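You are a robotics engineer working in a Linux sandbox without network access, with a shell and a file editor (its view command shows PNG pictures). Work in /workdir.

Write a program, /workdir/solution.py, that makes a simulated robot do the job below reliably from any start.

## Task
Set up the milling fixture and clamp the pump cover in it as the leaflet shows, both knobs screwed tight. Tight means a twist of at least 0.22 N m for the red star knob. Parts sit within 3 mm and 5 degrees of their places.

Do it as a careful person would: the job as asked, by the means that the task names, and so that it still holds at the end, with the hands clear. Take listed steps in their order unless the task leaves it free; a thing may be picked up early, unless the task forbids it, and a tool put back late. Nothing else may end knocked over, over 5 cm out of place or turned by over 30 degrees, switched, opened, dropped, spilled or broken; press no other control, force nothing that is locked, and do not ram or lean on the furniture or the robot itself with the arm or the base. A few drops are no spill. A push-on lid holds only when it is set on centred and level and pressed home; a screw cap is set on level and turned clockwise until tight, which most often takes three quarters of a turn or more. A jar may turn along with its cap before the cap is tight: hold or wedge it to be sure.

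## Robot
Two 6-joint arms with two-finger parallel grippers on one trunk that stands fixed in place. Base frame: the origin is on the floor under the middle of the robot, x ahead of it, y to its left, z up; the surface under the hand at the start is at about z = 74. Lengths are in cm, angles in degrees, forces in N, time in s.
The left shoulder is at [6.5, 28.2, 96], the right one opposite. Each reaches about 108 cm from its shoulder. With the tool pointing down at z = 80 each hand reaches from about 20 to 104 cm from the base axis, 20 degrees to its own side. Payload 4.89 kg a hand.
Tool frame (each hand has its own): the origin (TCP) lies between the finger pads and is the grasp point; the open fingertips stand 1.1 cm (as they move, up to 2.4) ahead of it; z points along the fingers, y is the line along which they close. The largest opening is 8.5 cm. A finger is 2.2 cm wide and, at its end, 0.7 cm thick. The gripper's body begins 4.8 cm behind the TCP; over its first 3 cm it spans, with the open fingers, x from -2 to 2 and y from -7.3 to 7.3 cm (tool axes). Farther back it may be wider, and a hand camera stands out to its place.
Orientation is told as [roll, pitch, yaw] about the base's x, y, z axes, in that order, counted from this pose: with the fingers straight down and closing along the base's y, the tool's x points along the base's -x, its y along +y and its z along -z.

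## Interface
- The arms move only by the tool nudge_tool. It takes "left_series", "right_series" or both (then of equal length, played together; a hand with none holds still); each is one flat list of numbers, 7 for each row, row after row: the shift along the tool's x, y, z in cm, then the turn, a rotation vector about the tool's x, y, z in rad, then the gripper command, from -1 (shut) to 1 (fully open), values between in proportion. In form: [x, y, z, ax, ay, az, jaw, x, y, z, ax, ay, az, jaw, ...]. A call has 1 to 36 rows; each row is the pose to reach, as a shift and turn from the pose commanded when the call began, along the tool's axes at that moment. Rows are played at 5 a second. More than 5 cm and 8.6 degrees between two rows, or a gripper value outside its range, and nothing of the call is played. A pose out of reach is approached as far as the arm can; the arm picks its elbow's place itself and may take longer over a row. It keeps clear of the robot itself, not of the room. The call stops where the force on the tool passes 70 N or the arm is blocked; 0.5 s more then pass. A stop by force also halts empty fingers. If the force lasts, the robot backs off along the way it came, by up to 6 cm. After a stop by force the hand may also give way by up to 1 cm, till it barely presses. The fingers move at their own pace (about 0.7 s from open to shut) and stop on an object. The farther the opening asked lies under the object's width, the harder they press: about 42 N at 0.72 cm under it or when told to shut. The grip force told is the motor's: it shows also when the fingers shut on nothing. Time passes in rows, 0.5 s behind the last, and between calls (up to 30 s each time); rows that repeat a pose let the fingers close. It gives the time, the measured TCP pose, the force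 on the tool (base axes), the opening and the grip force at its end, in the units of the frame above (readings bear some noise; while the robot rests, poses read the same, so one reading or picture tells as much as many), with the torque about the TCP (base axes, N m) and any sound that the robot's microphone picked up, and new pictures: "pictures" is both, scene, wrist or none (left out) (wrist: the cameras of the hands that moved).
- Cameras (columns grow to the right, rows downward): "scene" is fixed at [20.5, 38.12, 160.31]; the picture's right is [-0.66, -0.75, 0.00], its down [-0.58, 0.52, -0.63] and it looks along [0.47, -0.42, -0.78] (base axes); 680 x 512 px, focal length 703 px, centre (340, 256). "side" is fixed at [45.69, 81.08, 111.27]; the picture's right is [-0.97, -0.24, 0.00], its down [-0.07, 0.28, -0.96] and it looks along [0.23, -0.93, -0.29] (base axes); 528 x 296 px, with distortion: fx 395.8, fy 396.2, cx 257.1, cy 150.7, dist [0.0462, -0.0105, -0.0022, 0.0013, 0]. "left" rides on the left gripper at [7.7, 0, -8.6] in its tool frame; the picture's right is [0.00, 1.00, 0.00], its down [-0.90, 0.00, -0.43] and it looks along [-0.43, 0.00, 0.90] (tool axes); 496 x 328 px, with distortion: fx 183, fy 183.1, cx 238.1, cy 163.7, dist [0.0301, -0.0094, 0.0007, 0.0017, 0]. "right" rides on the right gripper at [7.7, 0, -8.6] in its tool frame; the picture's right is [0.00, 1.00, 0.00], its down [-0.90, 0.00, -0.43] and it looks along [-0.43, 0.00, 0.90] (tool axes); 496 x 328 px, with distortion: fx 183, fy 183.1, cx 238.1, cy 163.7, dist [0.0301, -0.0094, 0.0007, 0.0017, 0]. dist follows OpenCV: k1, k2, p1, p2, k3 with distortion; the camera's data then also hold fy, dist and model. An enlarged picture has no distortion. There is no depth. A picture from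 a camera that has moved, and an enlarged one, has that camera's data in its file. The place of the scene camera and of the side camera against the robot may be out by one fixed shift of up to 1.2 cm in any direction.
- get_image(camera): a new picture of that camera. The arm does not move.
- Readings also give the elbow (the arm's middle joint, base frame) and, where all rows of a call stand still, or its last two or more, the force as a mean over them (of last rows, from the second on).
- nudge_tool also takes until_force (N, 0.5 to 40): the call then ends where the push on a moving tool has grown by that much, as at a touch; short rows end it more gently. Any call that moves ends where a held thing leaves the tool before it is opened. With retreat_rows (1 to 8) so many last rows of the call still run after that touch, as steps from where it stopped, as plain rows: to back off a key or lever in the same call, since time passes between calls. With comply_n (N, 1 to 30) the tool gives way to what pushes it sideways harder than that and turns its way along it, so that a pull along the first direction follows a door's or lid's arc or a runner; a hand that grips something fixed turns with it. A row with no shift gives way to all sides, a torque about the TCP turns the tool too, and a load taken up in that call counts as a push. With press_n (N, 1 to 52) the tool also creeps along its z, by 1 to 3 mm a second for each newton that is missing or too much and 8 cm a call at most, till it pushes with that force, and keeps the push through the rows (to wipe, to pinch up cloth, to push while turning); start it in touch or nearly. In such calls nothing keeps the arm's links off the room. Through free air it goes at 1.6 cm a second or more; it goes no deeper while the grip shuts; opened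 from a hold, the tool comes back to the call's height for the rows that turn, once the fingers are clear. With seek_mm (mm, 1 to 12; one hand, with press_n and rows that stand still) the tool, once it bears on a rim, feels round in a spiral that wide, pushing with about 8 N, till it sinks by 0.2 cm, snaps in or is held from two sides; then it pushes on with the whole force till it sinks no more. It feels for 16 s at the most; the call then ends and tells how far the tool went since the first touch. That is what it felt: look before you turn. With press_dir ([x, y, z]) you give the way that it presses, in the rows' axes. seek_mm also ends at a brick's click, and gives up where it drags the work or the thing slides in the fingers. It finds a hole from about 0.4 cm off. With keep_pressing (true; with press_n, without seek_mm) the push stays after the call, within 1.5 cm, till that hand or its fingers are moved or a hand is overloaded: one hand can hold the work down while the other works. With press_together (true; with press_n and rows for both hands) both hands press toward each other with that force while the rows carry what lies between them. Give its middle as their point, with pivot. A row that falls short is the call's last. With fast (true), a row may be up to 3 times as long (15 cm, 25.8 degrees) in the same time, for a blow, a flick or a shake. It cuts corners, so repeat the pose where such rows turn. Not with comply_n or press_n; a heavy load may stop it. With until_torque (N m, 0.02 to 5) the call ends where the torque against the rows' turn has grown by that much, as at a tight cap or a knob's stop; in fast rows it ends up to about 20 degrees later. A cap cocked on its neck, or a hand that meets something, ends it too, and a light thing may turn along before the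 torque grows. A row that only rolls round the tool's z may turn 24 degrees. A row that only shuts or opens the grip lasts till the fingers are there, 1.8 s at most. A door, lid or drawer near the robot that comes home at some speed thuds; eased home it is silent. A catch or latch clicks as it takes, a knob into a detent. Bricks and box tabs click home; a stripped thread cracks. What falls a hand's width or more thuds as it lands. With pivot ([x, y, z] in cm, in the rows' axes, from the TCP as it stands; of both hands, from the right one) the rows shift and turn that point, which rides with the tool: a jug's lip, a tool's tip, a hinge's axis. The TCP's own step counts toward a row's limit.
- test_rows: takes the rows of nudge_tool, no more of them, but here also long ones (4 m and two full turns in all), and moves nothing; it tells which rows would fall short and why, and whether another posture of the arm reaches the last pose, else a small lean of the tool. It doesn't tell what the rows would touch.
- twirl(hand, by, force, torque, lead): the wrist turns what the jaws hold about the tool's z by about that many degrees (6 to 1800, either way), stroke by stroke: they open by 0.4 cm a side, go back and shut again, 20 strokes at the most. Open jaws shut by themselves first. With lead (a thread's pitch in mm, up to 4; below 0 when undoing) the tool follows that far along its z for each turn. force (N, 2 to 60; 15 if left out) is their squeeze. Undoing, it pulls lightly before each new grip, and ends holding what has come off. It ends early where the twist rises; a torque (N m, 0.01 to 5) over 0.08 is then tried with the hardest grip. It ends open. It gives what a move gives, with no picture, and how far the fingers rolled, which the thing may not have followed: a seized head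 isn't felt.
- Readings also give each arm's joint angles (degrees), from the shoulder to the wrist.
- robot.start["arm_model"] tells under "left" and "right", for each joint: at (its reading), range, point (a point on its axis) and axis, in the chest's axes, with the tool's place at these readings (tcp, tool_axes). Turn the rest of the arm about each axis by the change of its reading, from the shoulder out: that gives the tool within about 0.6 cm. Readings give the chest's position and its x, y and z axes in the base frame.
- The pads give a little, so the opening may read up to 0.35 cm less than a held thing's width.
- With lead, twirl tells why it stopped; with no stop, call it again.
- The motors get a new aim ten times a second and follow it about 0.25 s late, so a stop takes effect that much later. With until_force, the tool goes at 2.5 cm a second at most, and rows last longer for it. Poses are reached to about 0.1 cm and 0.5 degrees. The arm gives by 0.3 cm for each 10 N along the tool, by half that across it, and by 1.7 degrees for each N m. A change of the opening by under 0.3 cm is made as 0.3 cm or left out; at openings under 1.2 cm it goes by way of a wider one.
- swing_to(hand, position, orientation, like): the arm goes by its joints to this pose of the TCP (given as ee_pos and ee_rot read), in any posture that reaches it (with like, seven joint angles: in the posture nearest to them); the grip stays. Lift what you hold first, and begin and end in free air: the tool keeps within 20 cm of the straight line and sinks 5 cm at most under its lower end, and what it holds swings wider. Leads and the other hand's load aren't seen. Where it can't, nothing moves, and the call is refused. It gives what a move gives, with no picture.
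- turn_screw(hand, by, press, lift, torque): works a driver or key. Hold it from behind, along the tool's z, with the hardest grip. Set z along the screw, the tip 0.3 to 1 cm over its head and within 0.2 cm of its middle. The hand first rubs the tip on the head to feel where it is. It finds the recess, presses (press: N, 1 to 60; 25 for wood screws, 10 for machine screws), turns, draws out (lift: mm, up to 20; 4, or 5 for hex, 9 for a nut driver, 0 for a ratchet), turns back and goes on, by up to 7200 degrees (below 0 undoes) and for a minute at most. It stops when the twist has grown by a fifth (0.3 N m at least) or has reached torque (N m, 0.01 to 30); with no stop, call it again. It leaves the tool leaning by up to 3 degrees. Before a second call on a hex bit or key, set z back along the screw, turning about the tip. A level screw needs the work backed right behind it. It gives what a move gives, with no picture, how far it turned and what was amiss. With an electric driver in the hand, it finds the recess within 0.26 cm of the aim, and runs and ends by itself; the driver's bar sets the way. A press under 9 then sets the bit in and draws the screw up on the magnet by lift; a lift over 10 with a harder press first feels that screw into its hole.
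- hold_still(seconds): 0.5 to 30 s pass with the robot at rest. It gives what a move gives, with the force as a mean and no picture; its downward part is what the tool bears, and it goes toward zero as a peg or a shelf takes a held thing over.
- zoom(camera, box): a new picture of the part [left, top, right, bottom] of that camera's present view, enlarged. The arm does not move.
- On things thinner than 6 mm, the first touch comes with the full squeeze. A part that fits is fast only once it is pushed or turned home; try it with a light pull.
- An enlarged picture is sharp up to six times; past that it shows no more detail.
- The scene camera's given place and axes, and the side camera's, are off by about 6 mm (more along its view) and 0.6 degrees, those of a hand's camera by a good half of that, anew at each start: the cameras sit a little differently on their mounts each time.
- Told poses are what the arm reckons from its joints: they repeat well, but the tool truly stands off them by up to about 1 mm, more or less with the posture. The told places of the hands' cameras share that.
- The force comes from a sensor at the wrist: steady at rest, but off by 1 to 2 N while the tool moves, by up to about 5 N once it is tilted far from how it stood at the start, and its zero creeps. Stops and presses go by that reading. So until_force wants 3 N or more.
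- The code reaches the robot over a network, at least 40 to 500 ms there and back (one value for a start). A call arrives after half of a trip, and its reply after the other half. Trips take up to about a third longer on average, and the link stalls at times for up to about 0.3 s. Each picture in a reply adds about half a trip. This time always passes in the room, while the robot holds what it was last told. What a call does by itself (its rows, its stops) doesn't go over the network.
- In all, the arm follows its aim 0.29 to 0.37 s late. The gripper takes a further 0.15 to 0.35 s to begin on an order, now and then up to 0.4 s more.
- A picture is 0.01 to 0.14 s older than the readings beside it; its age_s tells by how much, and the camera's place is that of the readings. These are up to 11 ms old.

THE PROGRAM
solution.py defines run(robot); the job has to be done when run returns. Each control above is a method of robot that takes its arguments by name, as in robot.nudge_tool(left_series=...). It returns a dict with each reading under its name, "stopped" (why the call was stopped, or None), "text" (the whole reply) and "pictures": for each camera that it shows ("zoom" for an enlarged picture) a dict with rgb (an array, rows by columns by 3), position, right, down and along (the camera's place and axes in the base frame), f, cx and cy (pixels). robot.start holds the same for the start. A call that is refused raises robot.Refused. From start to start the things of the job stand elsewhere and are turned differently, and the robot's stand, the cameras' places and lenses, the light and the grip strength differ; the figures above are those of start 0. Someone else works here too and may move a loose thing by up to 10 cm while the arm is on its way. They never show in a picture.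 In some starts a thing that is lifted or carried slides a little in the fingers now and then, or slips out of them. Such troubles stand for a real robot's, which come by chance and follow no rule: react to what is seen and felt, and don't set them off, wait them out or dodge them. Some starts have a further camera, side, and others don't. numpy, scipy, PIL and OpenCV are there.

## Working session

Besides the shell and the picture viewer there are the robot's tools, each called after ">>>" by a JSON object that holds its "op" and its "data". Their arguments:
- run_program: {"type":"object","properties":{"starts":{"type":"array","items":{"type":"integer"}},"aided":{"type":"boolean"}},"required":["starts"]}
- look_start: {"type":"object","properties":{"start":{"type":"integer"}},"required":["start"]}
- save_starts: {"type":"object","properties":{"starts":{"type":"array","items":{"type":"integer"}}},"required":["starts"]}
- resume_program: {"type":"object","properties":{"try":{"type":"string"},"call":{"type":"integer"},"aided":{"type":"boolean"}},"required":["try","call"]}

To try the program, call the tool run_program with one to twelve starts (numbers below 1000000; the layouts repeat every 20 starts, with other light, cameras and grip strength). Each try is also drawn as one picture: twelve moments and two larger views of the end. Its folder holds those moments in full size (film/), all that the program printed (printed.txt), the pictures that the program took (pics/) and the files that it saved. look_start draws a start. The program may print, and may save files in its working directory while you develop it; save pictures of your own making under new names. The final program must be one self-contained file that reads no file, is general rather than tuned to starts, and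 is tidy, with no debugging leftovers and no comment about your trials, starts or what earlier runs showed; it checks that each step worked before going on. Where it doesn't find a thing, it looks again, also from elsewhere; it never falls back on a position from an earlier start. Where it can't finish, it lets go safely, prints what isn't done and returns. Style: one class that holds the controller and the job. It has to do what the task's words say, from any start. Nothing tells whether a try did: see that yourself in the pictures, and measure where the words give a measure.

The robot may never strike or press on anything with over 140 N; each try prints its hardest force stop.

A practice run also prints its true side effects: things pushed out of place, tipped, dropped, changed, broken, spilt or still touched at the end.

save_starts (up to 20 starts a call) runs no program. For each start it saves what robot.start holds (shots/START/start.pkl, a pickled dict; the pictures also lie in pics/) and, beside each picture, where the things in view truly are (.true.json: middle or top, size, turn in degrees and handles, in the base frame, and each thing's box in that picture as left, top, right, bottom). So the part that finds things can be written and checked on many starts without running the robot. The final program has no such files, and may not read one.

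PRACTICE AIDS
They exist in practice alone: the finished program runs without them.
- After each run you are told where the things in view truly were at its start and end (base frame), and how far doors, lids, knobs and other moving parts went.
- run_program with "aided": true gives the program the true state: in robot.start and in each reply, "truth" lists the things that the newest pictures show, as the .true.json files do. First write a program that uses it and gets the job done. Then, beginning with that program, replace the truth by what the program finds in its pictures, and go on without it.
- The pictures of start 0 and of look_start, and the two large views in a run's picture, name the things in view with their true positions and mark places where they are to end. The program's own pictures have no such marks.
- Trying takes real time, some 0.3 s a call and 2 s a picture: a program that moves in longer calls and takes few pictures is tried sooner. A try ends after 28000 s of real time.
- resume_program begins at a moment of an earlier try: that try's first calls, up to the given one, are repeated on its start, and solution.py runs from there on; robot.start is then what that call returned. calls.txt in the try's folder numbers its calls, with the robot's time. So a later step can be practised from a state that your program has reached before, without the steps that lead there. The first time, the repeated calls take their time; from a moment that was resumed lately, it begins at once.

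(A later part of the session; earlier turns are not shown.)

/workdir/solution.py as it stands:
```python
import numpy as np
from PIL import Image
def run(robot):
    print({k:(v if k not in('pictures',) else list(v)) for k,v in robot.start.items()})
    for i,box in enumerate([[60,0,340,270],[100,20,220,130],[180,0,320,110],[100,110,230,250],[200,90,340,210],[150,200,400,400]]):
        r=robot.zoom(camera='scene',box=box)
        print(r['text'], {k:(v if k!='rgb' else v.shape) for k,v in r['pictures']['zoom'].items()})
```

View /tmp/g0.png

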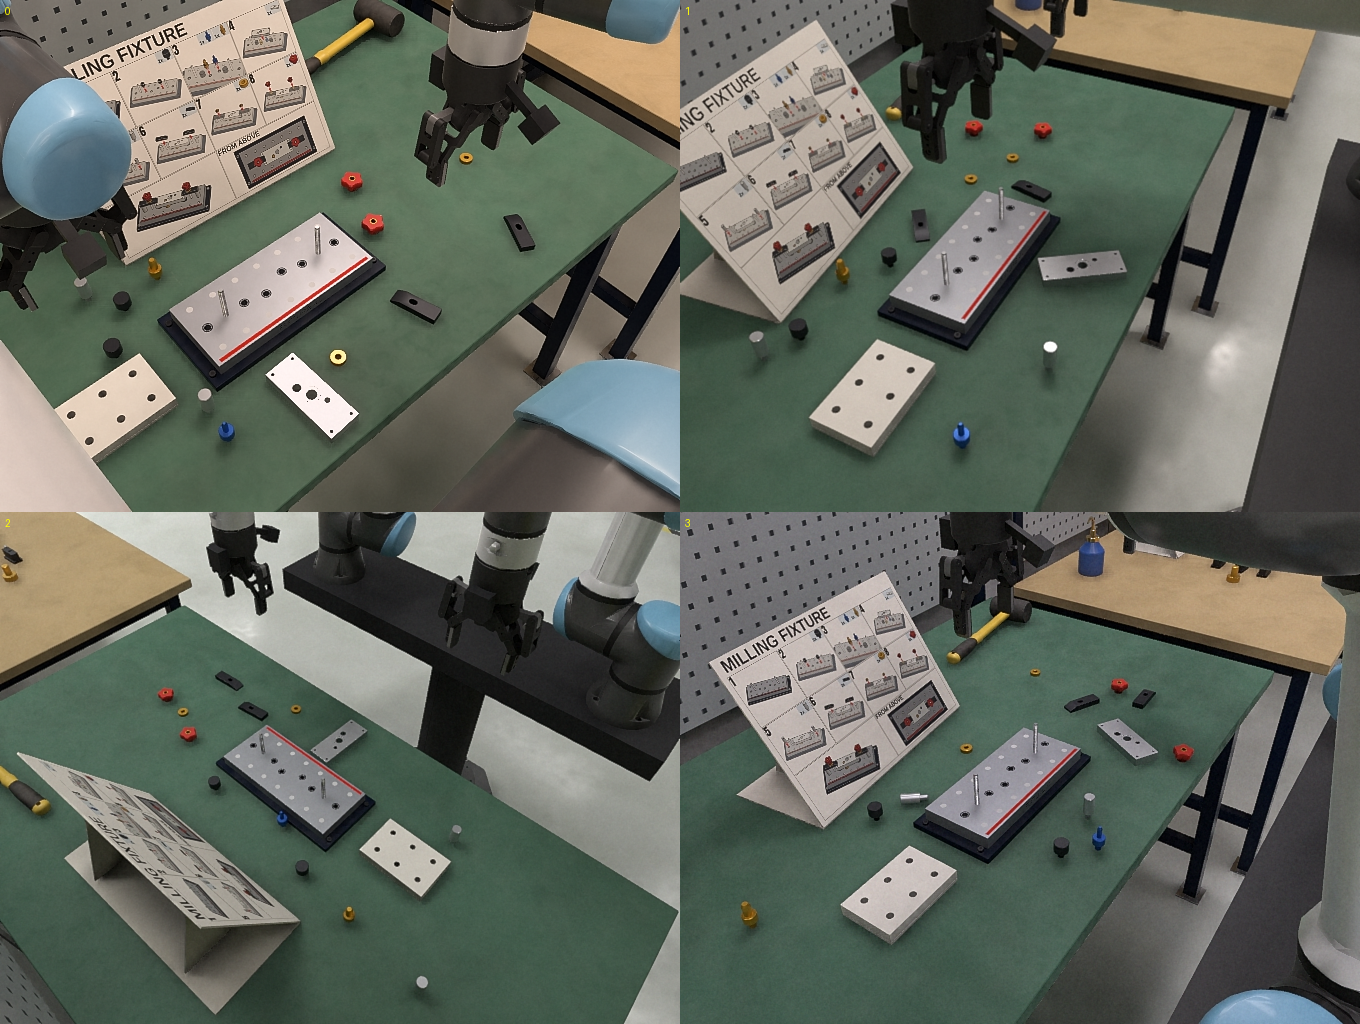

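View /tmp/g1.png

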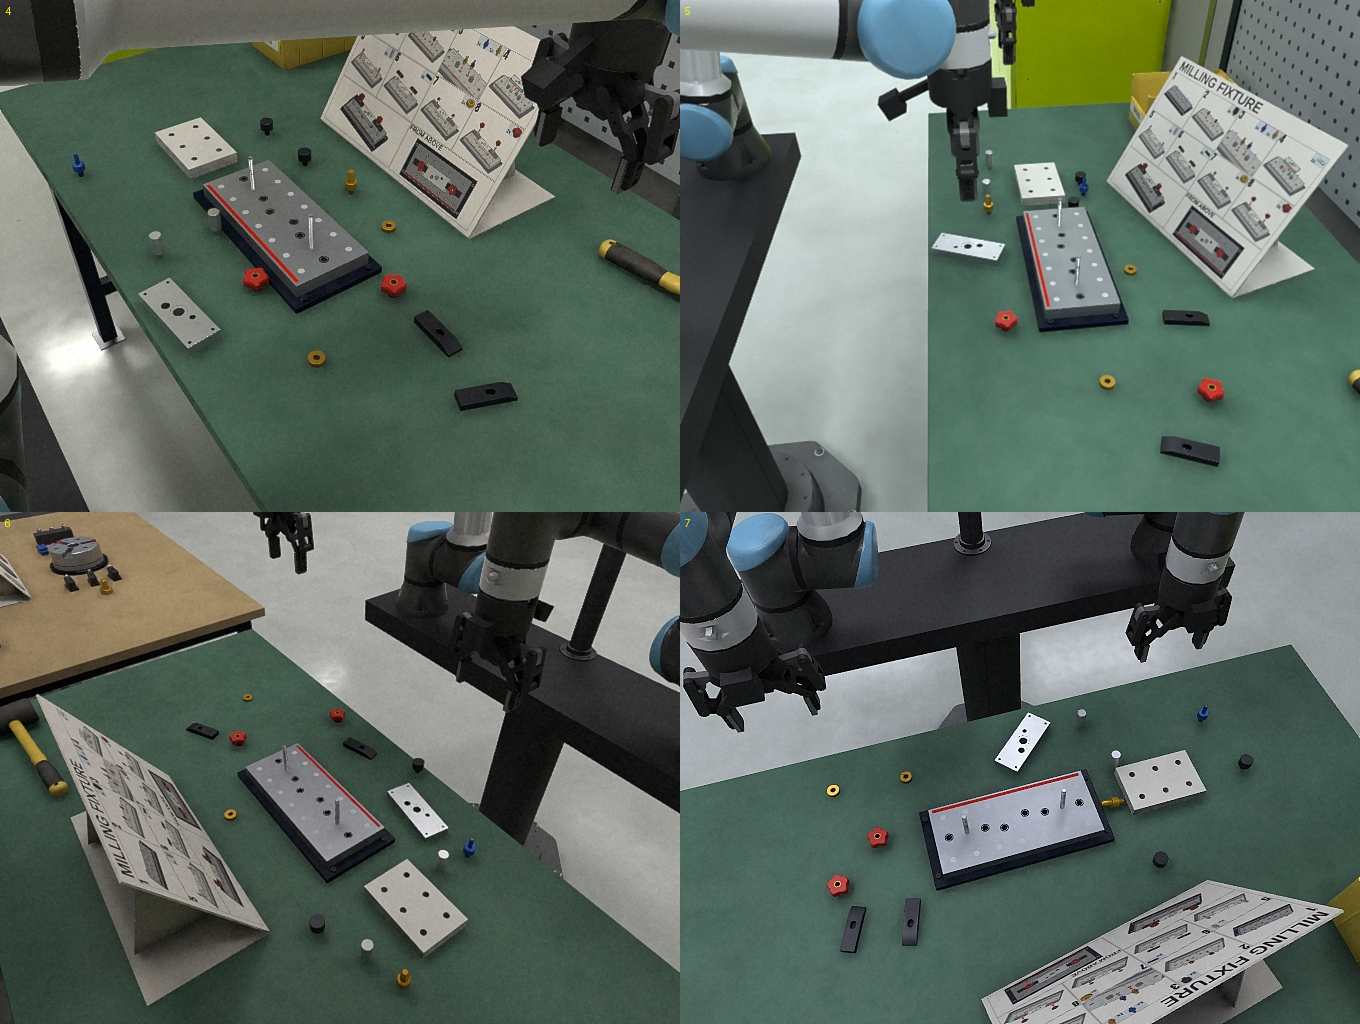

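View /tmp/g2.png

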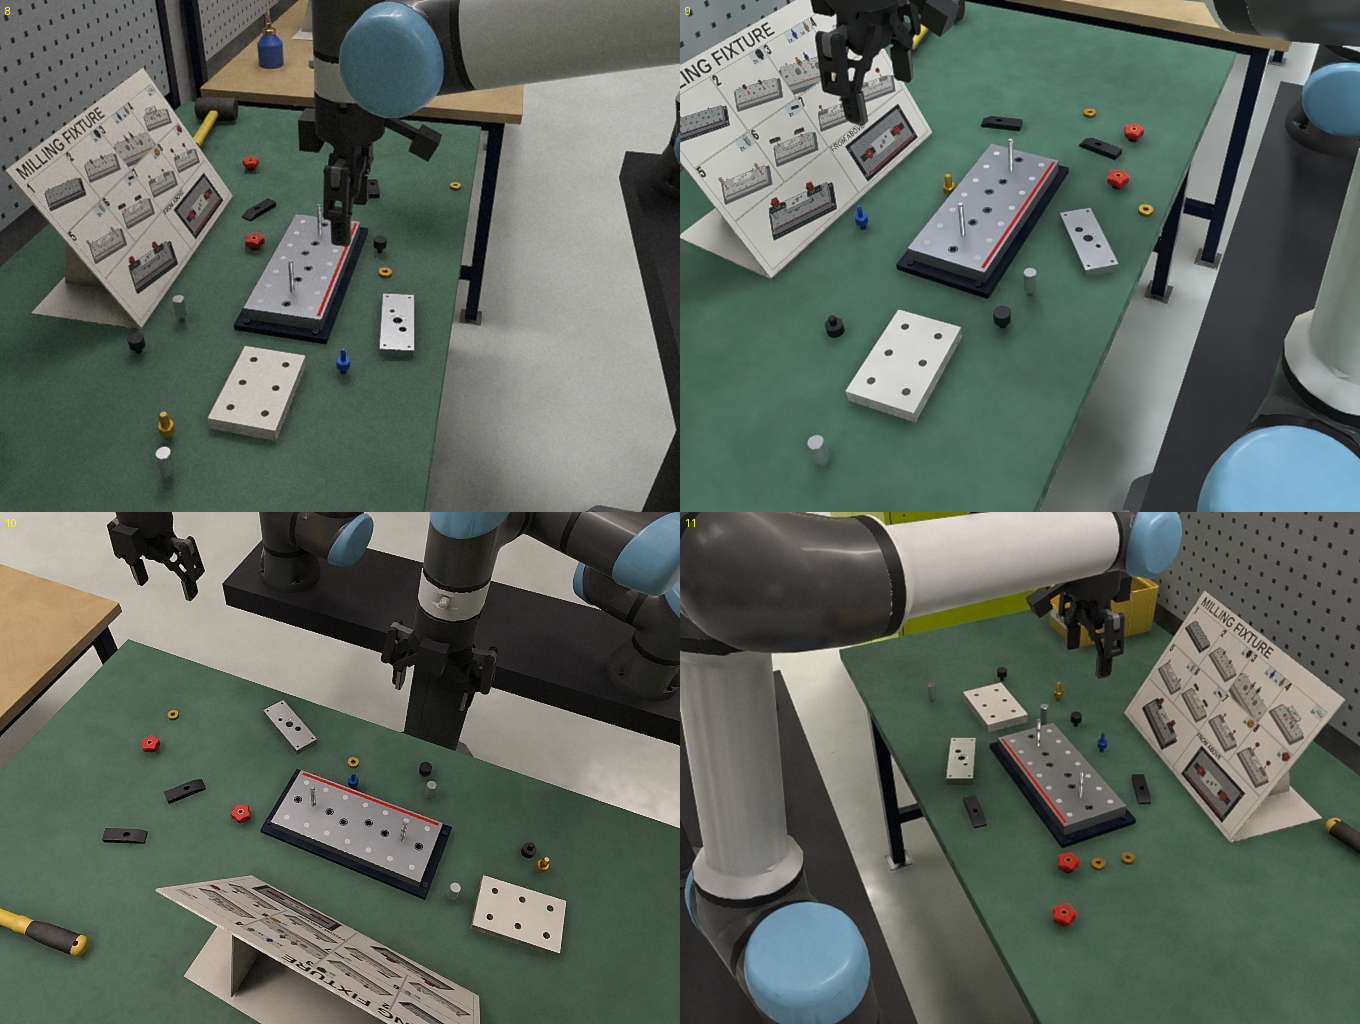

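View /tmp/g3.png

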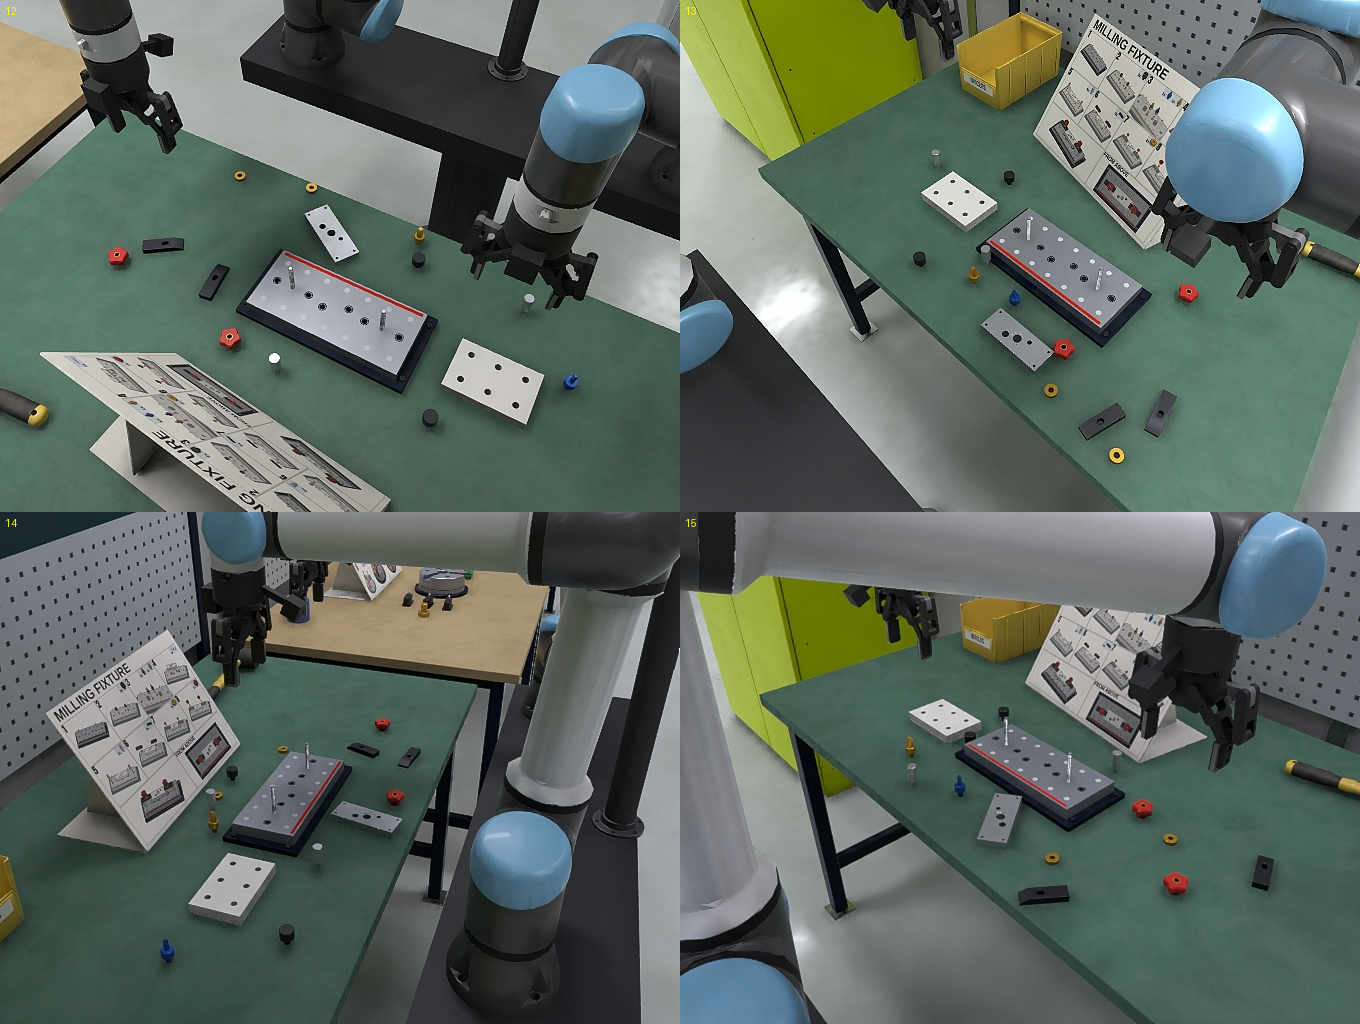

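View /tmp/g4.png

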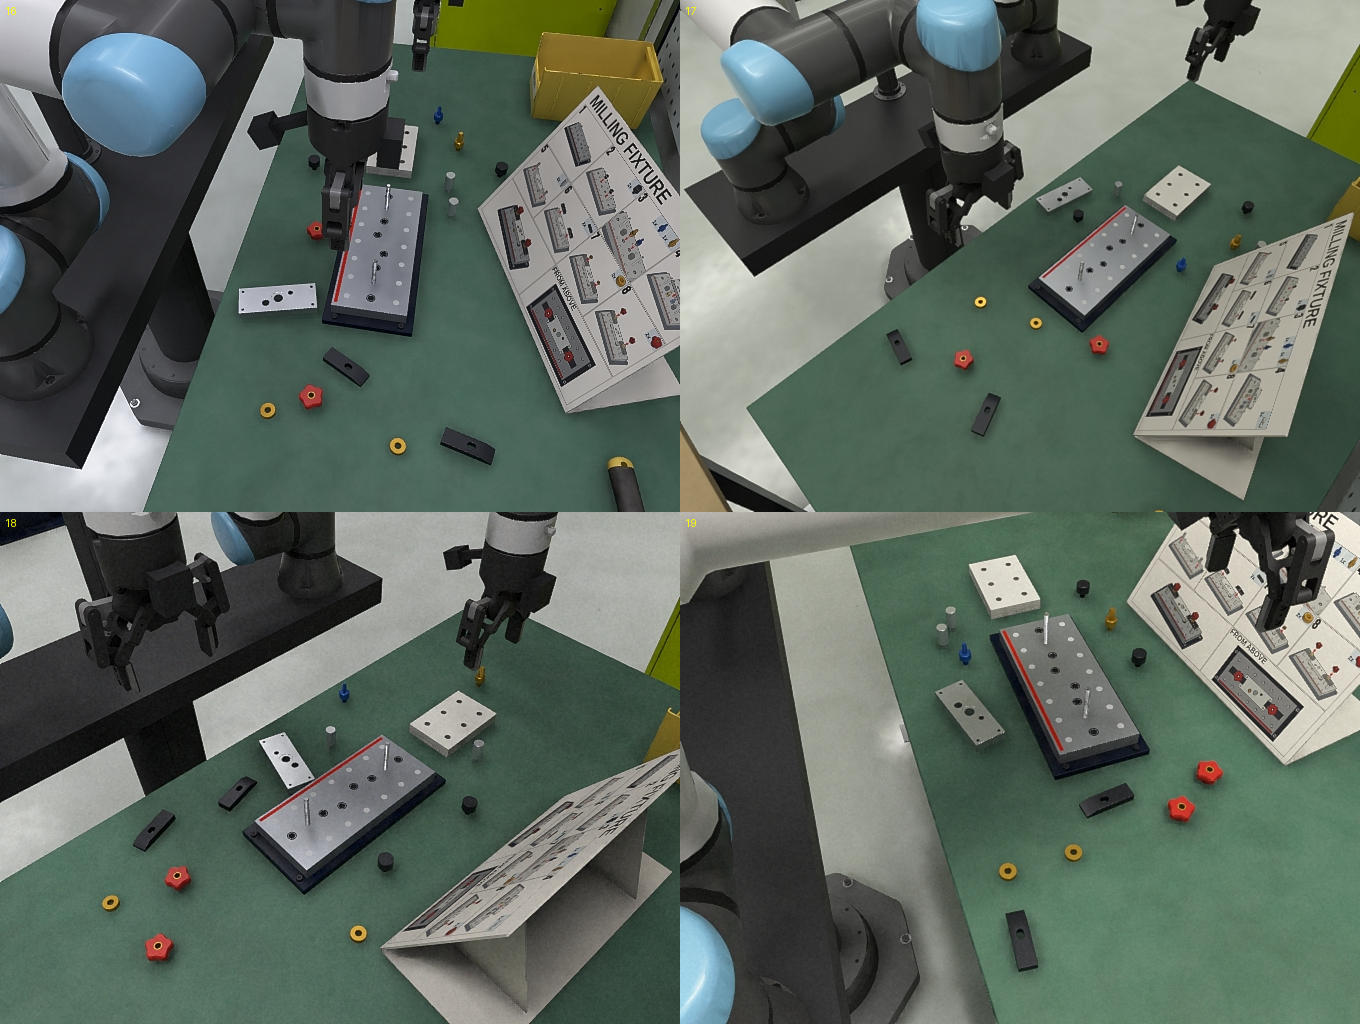

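```bash
cd /workdir; cat > /tmp/t.py <<'EOF'
import json,glob
for s in range(20):
    th={}
    for f in glob.glob(f'shots/{s}/pics/*.true.json'):
        for t in json.load(open(f))['things']:
            th[(t['name'],tuple(t['centre']))]=t
    print('START',s,len(th))
    out=[]
    for k in sorted(th):
        t=th[k]
        ex={a:b for a,b in t.items() if a not in('name','centre','size','yaw','tilt','foot_top_z','box')}
        nm=''.join(w[0] for w in t['name'].split())
        out.append(f"{nm}({t['centre'][0]:.0f},{t['centre'][1]:.0f},{t['yaw']:.0f})"+(f"TILT{t['tilt']} {t['centre']} {t['size']} {t['foot_top_z']}" if t['tilt'] else '')+(str(ex) if ex else ''))
    print('  ',' '.join(out), th[k]['foot_top_z'])
EOF
python3 /tmp/t.py
```

```text
START 0 14
   apc(56,12,-177) hp(64,23,59) hp(91,26,-26) llp(87,16,163) rsk(72,-15,-71) rsk(82,-19,77) rp(79,28,-32) rp(85,23,-165) slp(58,24,-96) sc(56,-32,151) sc(57,-9,-165) tw(58,5,26) tw(74,-39,5) wps(72,33,-90) [74.0, 76.1]
START 1 14
   apc(47,-6,-145) hp(44,14,-149) hp(79,29,22) llp(78,12,-170) rsk(70,-40,-148) rsk(82,-34,77) rp(74,6,42) rp(77,24,146) slp(48,29,-95) sc(63,-22,169) sc(76,-4,-52) tw(71,-30,-111) tw(75,-20,-74) wps(62,28,-90) [74.0, 76.1]
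START 2 14
   apc(53,-0,-2) hp(57,32,69) hp(83,44,167) llp(82,28,86) rsk(69,-41,-168) rsk(74,-26,60) rp(79,-11,122) rp(81,16,-92) slp(76,6,137) sc(56,-34,-86) sc(59,-22,96) tw(52,-15,108) tw(70,-34,-23) wps(66,28,-90) [74.0, 76.1]
START 3 15
   apc(47,-24,151) hp(43,-2,160) hp(69,11,-50)TILT90 [69.0, 11.0, 74.9] [1.8, 1.8, 4.6] [73.8, 76.0] llp(70,43,-158) l(89,5,-83) rsk(36,-26,19) rsk(57,-42,77) rp(42,8,167) rp(71,18,93) slp(38,4,144) sc(51,-42,93) sc(61,-32,-114) tw(71,-6,-73) tw(77,-38,-180) wps(56,28,-90) [74.0, 76.1]
START 4 15
   apc(36,-8,-84) hp(39,6,-123) hp(49,6,72) llp(72,2,-145) l(90,3,-91) rsk(48,-8,121) rsk(64,-20,38) rp(70,26,128) rp(70,14,92) slp(37,33,-118) sc(62,-41,158) sc(64,-30,88) tw(48,-24,143) tw(72,-9,-7) wps(56,28,-90) [74.0, 76.1]
START 5 14
   apc(55,12,156) hp(60,30,-64) hp(61,42,-11) llp(60,24,-156) rsk(60,-9,75) rsk(88,-27,-97) rp(77,23,-118) rp(81,33,-39) slp(81,28,-5) sc(82,-35,-23) sc(90,-11,170) tw(74,-23,-54) tw(84,2,72) wps(72,33,-90) [74.0, 76.1]
START 6 14
   apc(58,13,81) hp(63,25,-165) hp(83,30,-24) llp(81,36,177) rsk(52,-19,179) rsk(75,-25,119) rp(49,5,26) rp(86,22,-174) slp(57,26,13) sc(55,-8,-74) sc(80,-33,117) tw(65,-39,-64) tw(86,-7,-69) wps(72,28,-90) [74.0, 76.1]
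START 7 14
   apc(46,-4,134) hp(45,8,-126) hp(56,11,176) llp(63,8,-4)TILT75 [63.1, 8.1, 75.2] [2.0, 2.0, 4.6] [73.4, 76.9] rsk(58,-34,-24) rsk(65,-41,-89) rp(63,35,160) rp(76,12,-97) slp(50,32,175) sc(72,-40,-21) sc(74,-31,164) tw(46,-40,23) tw(47,-27,-72) wps(62,18,-90) [74.0, 76.1]
START 8 14
   apc(55,5,-82) hp(78,38,-27) hp(89,11,-145) llp(81,33,-103) rsk(84,-11,143) rsk(96,-41,21) rp(62,-15,75) rp(92,19,15) slp(61,16,64) sc(67,-38,106) sc(88,-24,-116) tw(50,-42,-18) tw(60,-8,50) wps(72,23,-90) [74.0, 76.1]
START 9 15
   apc(36,-5,128) hp(40,8,-67) hp(51,41,170) llp(61,-7,-95) l(83,-2,-95) rsk(36,-21,136) rsk(38,-35,4) rp(41,15,-133) rp(61,24,-165)TILT180 [61.4, 24.4, 75.5] [2.4, 2.4, 3.0] [74.0, 77.0] slp(70,5,-176) sc(42,-29,169) sc(62,-30,-168) tw(30,-16,24) tw(48,-39,110) wps(50,26,-86) [74.0, 76.1]
START 10 15
   apc(46,-22,-120) hp(50,10,-174) hp(68,20,-134) llp(56,33,114) l(89,7,-94) rsk(62,-45,-136) rsk(69,-21,37) rp(45,7,12) rp(54,30,-167)TILT180 [53.8, 30.0, 75.5] [2.4, 2.4, 3.0] [74.0, 77.0] slp(54,-4,-102) sc(68,-33,-39) sc(81,-38,-68) tw(49,-6,-170) tw(53,-46,-27) wps(66,31,-85) [74.0, 76.1]
START 11 15
   apc(43,14,-115) hp(45,37,-90) hp(64,19,-6) llp(71,26,136) l(89,-7,-96) rsk(43,-30,63) rsk(49,-21,-80) rp(63,39,-59) rp(70,16,-123) slp(70,5,82) sc(40,-1,83) sc(71,-9,68) tw(54,-22,-122) tw(59,-23,128) wps(56,28,-90) [74.0, 76.1]
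START 12 15
   apc(48,-14,56) hp(46,23,-18) hp(76,-9,-59) llp(41,1,46) l(93,-5,-95) rsk(71,-46,85) rsk(75,-18,127) rp(46,3,-69) rp(72,17,-160) slp(56,34,35) sc(65,-41,-55) sc(67,-28,8) tw(39,-24,-98) tw(43,-38,-64) wps(62,23,-90) [74.0, 76.1]
START 13 14
   apc(46,1,-90) hp(54,17,54) hp(66,45,-18) llp(50,16,120) rsk(50,-7,108) rsk(74,-16,-43) rp(45,26,-158) rp(73,30,5) slp(51,6,-134) sc(44,-19,-16) sc(52,-25,12) tw(42,-24,-90) tw(43,-10,153) wps(62,33,-90) [74.0, 76.1]
START 14 15
   apc(36,6,170) hp(40,22,161) hp(67,12,0) llp(63,19,-78) l(82,8,-87) rsk(33,-2,77) rsk(44,-31,89) rp(38,41,-150) rp(68,1,-62) slp(54,50,-66) sc(34,-20,-98) sc(45,-20,162) tw(63,-14,131) tw(68,8,66) wps(52,33,-90) [74.0, 76.1]
START 15 14
   apc(58,-11,37) hp(53,8,169) hp(85,-14,-36) llp(59,17,-79) rsk(67,-41,136) rsk(78,-26,-3) rp(70,12,-80) rp(82,16,89) slp(58,-0,179) sc(51,-29,-36) sc(81,-48,-157) tw(58,-24,104) tw(76,-34,-18) wps(72,23,-90) [74.0, 76.1]
START 16 15
   apc(37,-23,15) hp(64,8,144) hp(65,2,158) llp(65,21,62) l(86,-12,-70) rsk(40,-8,-14) rsk(46,-40,-11) rp(36,10,-135) rp(74,15,-76) slp(60,29,21) sc(50,-33,152) sc(70,-43,166) tw(40,-42,-124) tw(60,-44,-71) wps(52,18,-90) [74.0, 76.1]
START 17 14
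   apc(48,8,78) hp(57,17,172) hp(89,25,150) llp(85,23,-1) rsk(64,-36,-156) rsk(79,-16,2) rp(55,5,91) rp(81,35,-4) slp(80,10,-2) sc(52,-43,-15) sc(74,-40,-67) tw(56,-26,166) tw(67,-21,101) wps(66,28,-90) [74.0, 76.1]
START 18 15
   apc(43,4,164) hp(45,13,-12) hp(65,29,85) llp(52,46,108) l(89,12,-93) rsk(51,-23,-161) rsk(59,-31,-132) rp(70,1,-171) rp(72,19,-76) slp(37,23,-84) sc(40,-21,108) sc(43,-6,-75) tw(47,-32,166) tw(75,-10,107) wps(56,33,-90) [74.0, 76.1]
START 19 14
   apc(42,-0,-76) hp(42,16,79) hp(45,20,152) llp(71,12,69) rsk(64,-27,-71) rsk(71,-23,-15) rp(70,22,-157) rp(71,2,-55) slp(44,12,100) sc(38,-37,-96) sc(56,-22,7) tw(39,-28,-2) tw(48,-28,-18) wps(56,28,-90) [74.0, 76.1]
```

```bash
mkdir -p /workdir/dev; cd /workdir; cat > dev/base.py <<'EOF'
import math, pickle, time
import numpy as np, cv2
from scipy.spatial.transform import Rotation as Rot, Slerp
R0=np.diag([-1.,1.,-1.])
def rot_of(rpy): return Rot.from_euler('xyz',rpy,degrees=True).as_matrix()@R0
def down(yaw): return rot_of([0,0,yaw])
def proj(pic,P):
    d=np.asarray(P,float)-pic['position']
    z=d@pic['along']
    return np.stack([pic['f']*(d@pic['right'])/z+pic['cx'],pic['f']*(d@pic['down'])/z+pic['cy']],-1)
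class Dev:
    def __init__(s,robot):
        s.r=robot; s.last=robot.start; s.jaw={'left':1.,'right':1.}; s.log=[]
        s.truth=robot.start.get('truth')
    def pos(s,h): return np.array(s.last[h+'_ee_pos'],float)
    def rot(s,h): return rot_of(s.last[h+'_ee_rot'])
    def show(s,h,tag=''):
        l=s.last
        print(tag,h,'t',l['t'],l[h+'_ee_pos'],l[h+'_ee_rot'],'F',l[h+'_wrist_force'],'T',l[h+'_ft_torque'],'w',l[h+'_gripper_width'],'gf',l[h+'_finger_force'],l['stopped'])
    def move(s,h,p=None,R=None,width=None,step=4.,hold=0,**kw):
        p0,Ra=s.pos(h),s.rot(h)
        p=p0 if p is None else np.array(p,float); R=Ra if R is None else R
        if width is not None: s.jaw[h]=float(np.clip(width/4.25-1,-1,1))
        d=Ra.T@(p-p0); rv=Rot.from_matrix(Ra.T@R).as_rotvec()
        n=max(1,math.ceil(np.linalg.norm(d)/step),math.ceil(np.degrees(np.linalg.norm(rv))/8))
        rows=[[*(d*k/n),*(rv*k/n),s.jaw[h]] for k in range(1,n+1)]
        rows+= [rows[-1]]*hold
        s.last=s.r.nudge_tool(**{h+'_series':[float(v) for r in rows for v in r]},**kw)
        return s.last
    def zoom(s,cam,P,half,base=None,tag=''):
        base=base or s.r.get_image(camera=cam)['pictures'][cam]
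        c=proj(base,P); r=half*base['f']/((np.array(P)-base['position'])@base['along'])
        H,W=base['rgb'].shape[:2]
        box=[max(0,c[0]-r*W/H),max(0,c[1]-r),min(W,c[0]+r*W/H),min(H,c[1]+r)]
        z=s.r.zoom(camera=cam,box=[int(round(b)) for b in box])['pictures']['zoom']
        s.log.append(dict(tag=tag,cam=cam,pic=z,base={k:v for k,v in base.items() if k!='rgb'},box=box,last={k:v for k,v in s.last.items() if k!='pictures'}))
        return z
    def save(s): pickle.dump(s.log,open('log.pkl','wb'))
    def th(s,name): return [t for t in s.truth if name in t['name']]
EOF
cat > dev/e1.py <<'EOF'
def run(robot):
    d=Dev(robot)
    d.move('right',[55,-35,100]); d.show('right')
    d.move('left',[73,3,92],down(0)); d.show('left'); print(d.last['text'])
    d.move('left',[73,3,92],down(0)); d.show('left')
    d.zoom('left',[73,3,77],10,tag='plate')
    d.move('left',[80,3,100],rot_of([0,-25,0])); d.show('left')
    b=robot.get_image(camera='left')['pictures']['left']
    print({k:v for k,v in b.items() if k!='rgb'})
    side=robot.start['pictures']['side']
    d.move('left',[60,30,100],down(0))
    for t in d.truth:
        if 'stand' in t['name']: continue
        d.zoom('side',t['centre'],3.5,base=side,tag=t['name'])
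    sc=robot.start['pictures']['scene']
    d.move('left',[45,50,100],down(0))
    for P in ([97,20,90],[95,20,82],[93,15,78]):
        d.zoom('scene',P,6,base=sc)
    for t in d.truth:
        if 'stand' in t['name']: continue
        h='left' if t['centre'][1]>0 else 'right'
        c=np.array(t['centre'])
        d.move(h,[c[0],c[1],92],down(0))
        d.move(h,[c[0],c[1],83],down(0),hold=2); d.show(h)
        d.zoom(h,c,max(t['size'])/2+1,tag=t['name'])
        d.move(h,[c[0],c[1],92],down(0))
        if h=='left': d.move(h,[c[0],35,95],down(0))
        else: d.move(h,[c[0],-35,95],down(0))
    d.save()
EOF
cat dev/base.py dev/e1.py > solution.py
```

```text
(no output)
```

>>> {"op": "run_program", "data": {"starts": [0], "aided": true}}

```text
start 0: the program ran to its end; ended at 112 s after 103 calls; force stops 0; side effects: none; picture: runs/003_start0/film.png
truly, at the start (base frame, cm): rest pad middle [85.4, 23.2, 75.5], turned -165.0 degrees; heel post middle [63.5, 23.3, 76.3], turned 59.0 degrees; rest pad middle [79.3, 28.3, 75.5], turned -32.0 degrees; heel post middle [90.7, 26.5, 76.3], turned -26.0 degrees; large locating pin middle [87.2, 16.5, 76.3], turned 163.0 degrees; small locating pin middle [58.5, 23.7, 76.3], turned -96.0 degrees; aluminium pump cover middle [55.7, 11.9, 74.8], turned -177.0 degrees; strap clamp middle [56.2, -32.3, 74.6], turned 151.0 degrees; thick washer middle [73.5, -38.7, 74.4], turned 5.0 degrees; strap clamp middle [57.0, -9.4, 74.6], turned -165.0 degrees; thick washer middle [58.0, 5.1, 74.4], turned 26.0 degrees; red star knob middle [81.8, -19.0, 75.1], turned 77.0 degrees; red star knob middle [72.4, -15.0, 75.1], turned -71.0 degrees; white pin stand middle [71.5, 33.0, 75.0], turned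 -90.0 degrees
truly, at the end (base frame, cm): rest pad middle [83.4, 31.6, 75.2], turned -166.0 degrees; heel post middle [63.5, 23.3, 76.3], turned 59.0 degrees; rest pad middle [79.3, 28.3, 75.5], turned -32.0 degrees; heel post middle [90.7, 26.5, 76.3], turned -26.0 degrees; large locating pin middle [87.2, 16.5, 76.3], turned 163.0 degrees; small locating pin middle [58.5, 23.7, 76.3], turned -96.0 degrees; aluminium pump cover middle [55.7, 11.9, 74.8], turned -177.0 degrees; strap clamp middle [56.2, -32.3, 74.6], turned 151.0 degrees; thick washer middle [73.5, -38.7, 74.4], turned 5.0 degrees; strap clamp middle [57.0, -9.4, 74.6], turned -165.0 degrees; thick washer middle [58.0, 5.1, 74.4], turned 26.0 degrees; red star knob middle [81.8, -19.0, 75.1], turned 77.0 degrees; red star knob middle [72.4, -15.0, 75.1], turned -71.0 degrees; white pin stand middle [71.5, 33.0, 75.0], turned -90.0 degrees; leaflet middle [101.2, -2.4, 87.3], turned -92.0 degrees
.0, 20.2]
left_elbow: [32.7, 31.39, 127.3]
right_ee_pos: [55.02, -34.97, 99.97]
right_ee_rot: [0.0, 0.0, 0.0]
right_wrist_force: [0.0, -0.2, -0.2]
right_ft_torque: [0.03, 0.0, 0.0]
right_gripper_width: 8.51
right_finger_force: 0.0
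right_joint angles: [-7.5, 1.6, 0.0, 109.8, 111.4, 90.0, -7.5]
right_elbow: [7.21, -41.51, 138.49]
left joints allow a turn about the tool's z of: [190.0, -150.0]
chest position: [-0.01, -0.0, 95.99]
chest axes: [[1.0, 0.0, 0.0], [0.0, 1.0, 0.0], [0.0, 0.0, 1.0]]
 left t 7.0 [73.0, 2.94, 91.88] [0.0, 0.0, 0.0] F [-0.4, 0.4, -0.5] T [-0.07, -0.05, 0.01] w 8.51 gf 0.0 None
 left t 9.1 [80.02, 3.0, 100.05] [-0.1, -24.6, 0.1] F [0.8, 0.0, 0.0] T [0.02, 0.1, -0.03] w 8.51 gf 0.1 None
{'position': array([ 69.48,   3.06, 104.66]), 'right': array([ 4.e-04,  1.e+00, -9.e-04]), 'down': array([6.419e-01, 4.000e-04, 7.667e-01]), 'along': array([ 0.7667, -0.0009, -0.6419]), 'f': 183.0, 'cx': 238.1, 'cy': 163.7, 'fy': 183.1, 'dist': array([ 0.0301, -0.0094,  0.0007,  0.0017,  0.    ]), 'model': 'radial', 'age_s': 0.032}
 left t 23.3 [85.48, 23.27, 82.96] [0.3, 0.2, 0.2] F [0.3, 0.5, 0.7] T [-0.07, 0.05, -0.01] w 8.51 gf 0.1 None
 left t 30.3 [63.52, 23.25, 82.98] [0.0, 0.1, 0.1] F [0.8, 0.8, 0.3] T [-0.13, 0.13, -0.01] w 8.51 gf 0.1 None
 left t 37.0 [79.37, 28.31, 83.05] [0.1, -0.3, 0.1] F [0.2, -0.4, 0.5] T [0.09, 0.04, 0.0] w 8.51 gf 0.2 None
 left t 43.0 [90.67, 26.45, 83.03] [0.0, 0.0, 0.1] F [0.2, -0.3, -0.5] T [0.05, 0.03, 0.01] w 8.51 gf 0.1 None
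 left t 49.4 [87.19, 16.5, 83.05] [-0.2, -0.2, 0.2] F [0.1, -0.5, 0.2] T [0.07, 0.03, 0.01] w 8.51 gf 0.1 None
 left t 56.9 [58.55, 23.68, 83.03] [-0.1, -0.1, -0.3] F [0.0, -0.3, 0.0] T [0.04, 0.03, 0.01] w 8.51 gf 0.0 None
 left t 63.6 [55.72, 11.98, 83.0] [-0.1, 0.2, 0.2] F [-0.3, 0.4, 0.2] T [-0.04, -0.03, 0.0] w 8.51 gf 0.0 None
 right t 70.1 [56.18, -32.28, 83.08] [0.0, 0.0, 0.0] F [-0.4, 0.1, -0.9] T [0.0, -0.06, 0.0] w 8.51 gf 0.0 None
 right t 76.3 [73.57, -38.8, 82.96] [0.0, 0.0, 0.0] F [-0.3, 0.0, -0.3] T [0.0, -0.04, 0.0] w 8.51 gf 0.1 None
 right t 83.0 [57.06, -9.38, 83.0] [0.1, 0.1, 0.0] F [0.3, -0.3, -0.6] T [0.05, 0.04, 0.01] w 8.51 gf 0.0 None
 left t 92.5 [57.97, 5.09, 83.07] [0.1, 0.2, 0.1] F [-0.1, 0.0, -0.3] T [0.02, 0.0, 0.0] w 8.51 gf 0.1 None
 right t 100.6 [81.83, -19.04, 83.07] [-0.1, -0.1, -0.1] F [0.2, -0.6, -0.5] T [0.1, 0.02, 0.0] w 8.51 gf 0.0 None
 right t 107.5 [72.4, -14.99, 82.99] [0.2, -0.1, -0.1] F [-0.4, -0.4, -0.5] T [0.07, -0.07, 0.0] w 8.51 gf 0.0 None
```

```bash
cd /workdir; head -12 runs/003_start0/printed.txt; ls runs/003_start0; cat > dev/sheet.py <<'EOF'
import pickle,sys,numpy as np
from PIL import Image,ImageDraw
def sheet(ims,out,cols=3,tags=None,scale=1):
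    ims=[Image.fromarray(i) if isinstance(i,np.ndarray) else i for i in ims]
    if scale!=1: ims=[i.resize((int(i.width*scale),int(i.height*scale)),Image.LANCZOS) for i in ims]
    w=max(i.width for i in ims);h=max(i.height for i in ims)
    W=Image.new('RGB',(w*cols,h*((len(ims)+cols-1)//cols)))
    for k,i in enumerate(ims):
        i=i.copy()
        if tags: ImageDraw.Draw(i).text((3,3),str(tags[k]),fill='yellow')
        W.paste(i,((k%cols)*w,(k//cols)*h))
    W.save(out)
if __name__=='__main__':
    L=pickle.load(open(sys.argv[1],'rb'))
    a,b=int(sys.argv[2]),int(sys.argv[3])
    sheet([l['pic']['rgb'] for l in L[a:b]],'/tmp/s.png',int(sys.argv[4]) if len(sys.argv)>4 else 3,[f"{a+i} {l['tag']} f={l['pic']['f']}" for i,l in enumerate(L[a:b])],float(sys.argv[5]) if len(sys.argv)>5 else 1)
EOF
python3 dev/sheet.py runs/003_start0/log.pkl 1 14 4 0.8; cp /tmp/s.png /tmp/s1.png;python3 dev/sheet.py runs/003_start0/log.pkl 14 17 2; cp /tmp/s.png /tmp/s2.png; python3 dev/sheet.py runs/003_start0/log.pkl 17 31 3
```

```text
 right t 1.9 [54.98, -35.04, 99.96] [0.3, 0.0, 0.0] F [0.0, 0.1, -0.1] T [-0.02, 0.02, 0.0] w 8.51 gf 0.1 None
 left t 5.3 [73.02, 3.05, 92.07] [0.0, -0.1, 0.0] F [0.1, 0.2, -0.5] T [-0.02, 0.03, 0.01] w 8.51 gf 0.0 None
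t: 5.3
left_ee_pos: [73.02, 3.05, 92.07]
left_ee_rot: [0.0, -0.1, 0.0]
left_wrist_force: [0.1, 0.2, -0.5]
left_ft_torque: [-0.02, 0.03, 0.01]
left_gripper_width: 8.51
left_finger_force: 0.0
left_joint angles: [20.2, 42.5, 0.0, 63.9, 106.5, 90.0, 20.2]
left_elbow: [32.7, 31.39, 127.3]
right_ee_pos: [55.02, -34.97, 99.97]
calls.txt
film
film.png
log.pkl
pics
printed.txt
solution.py
```

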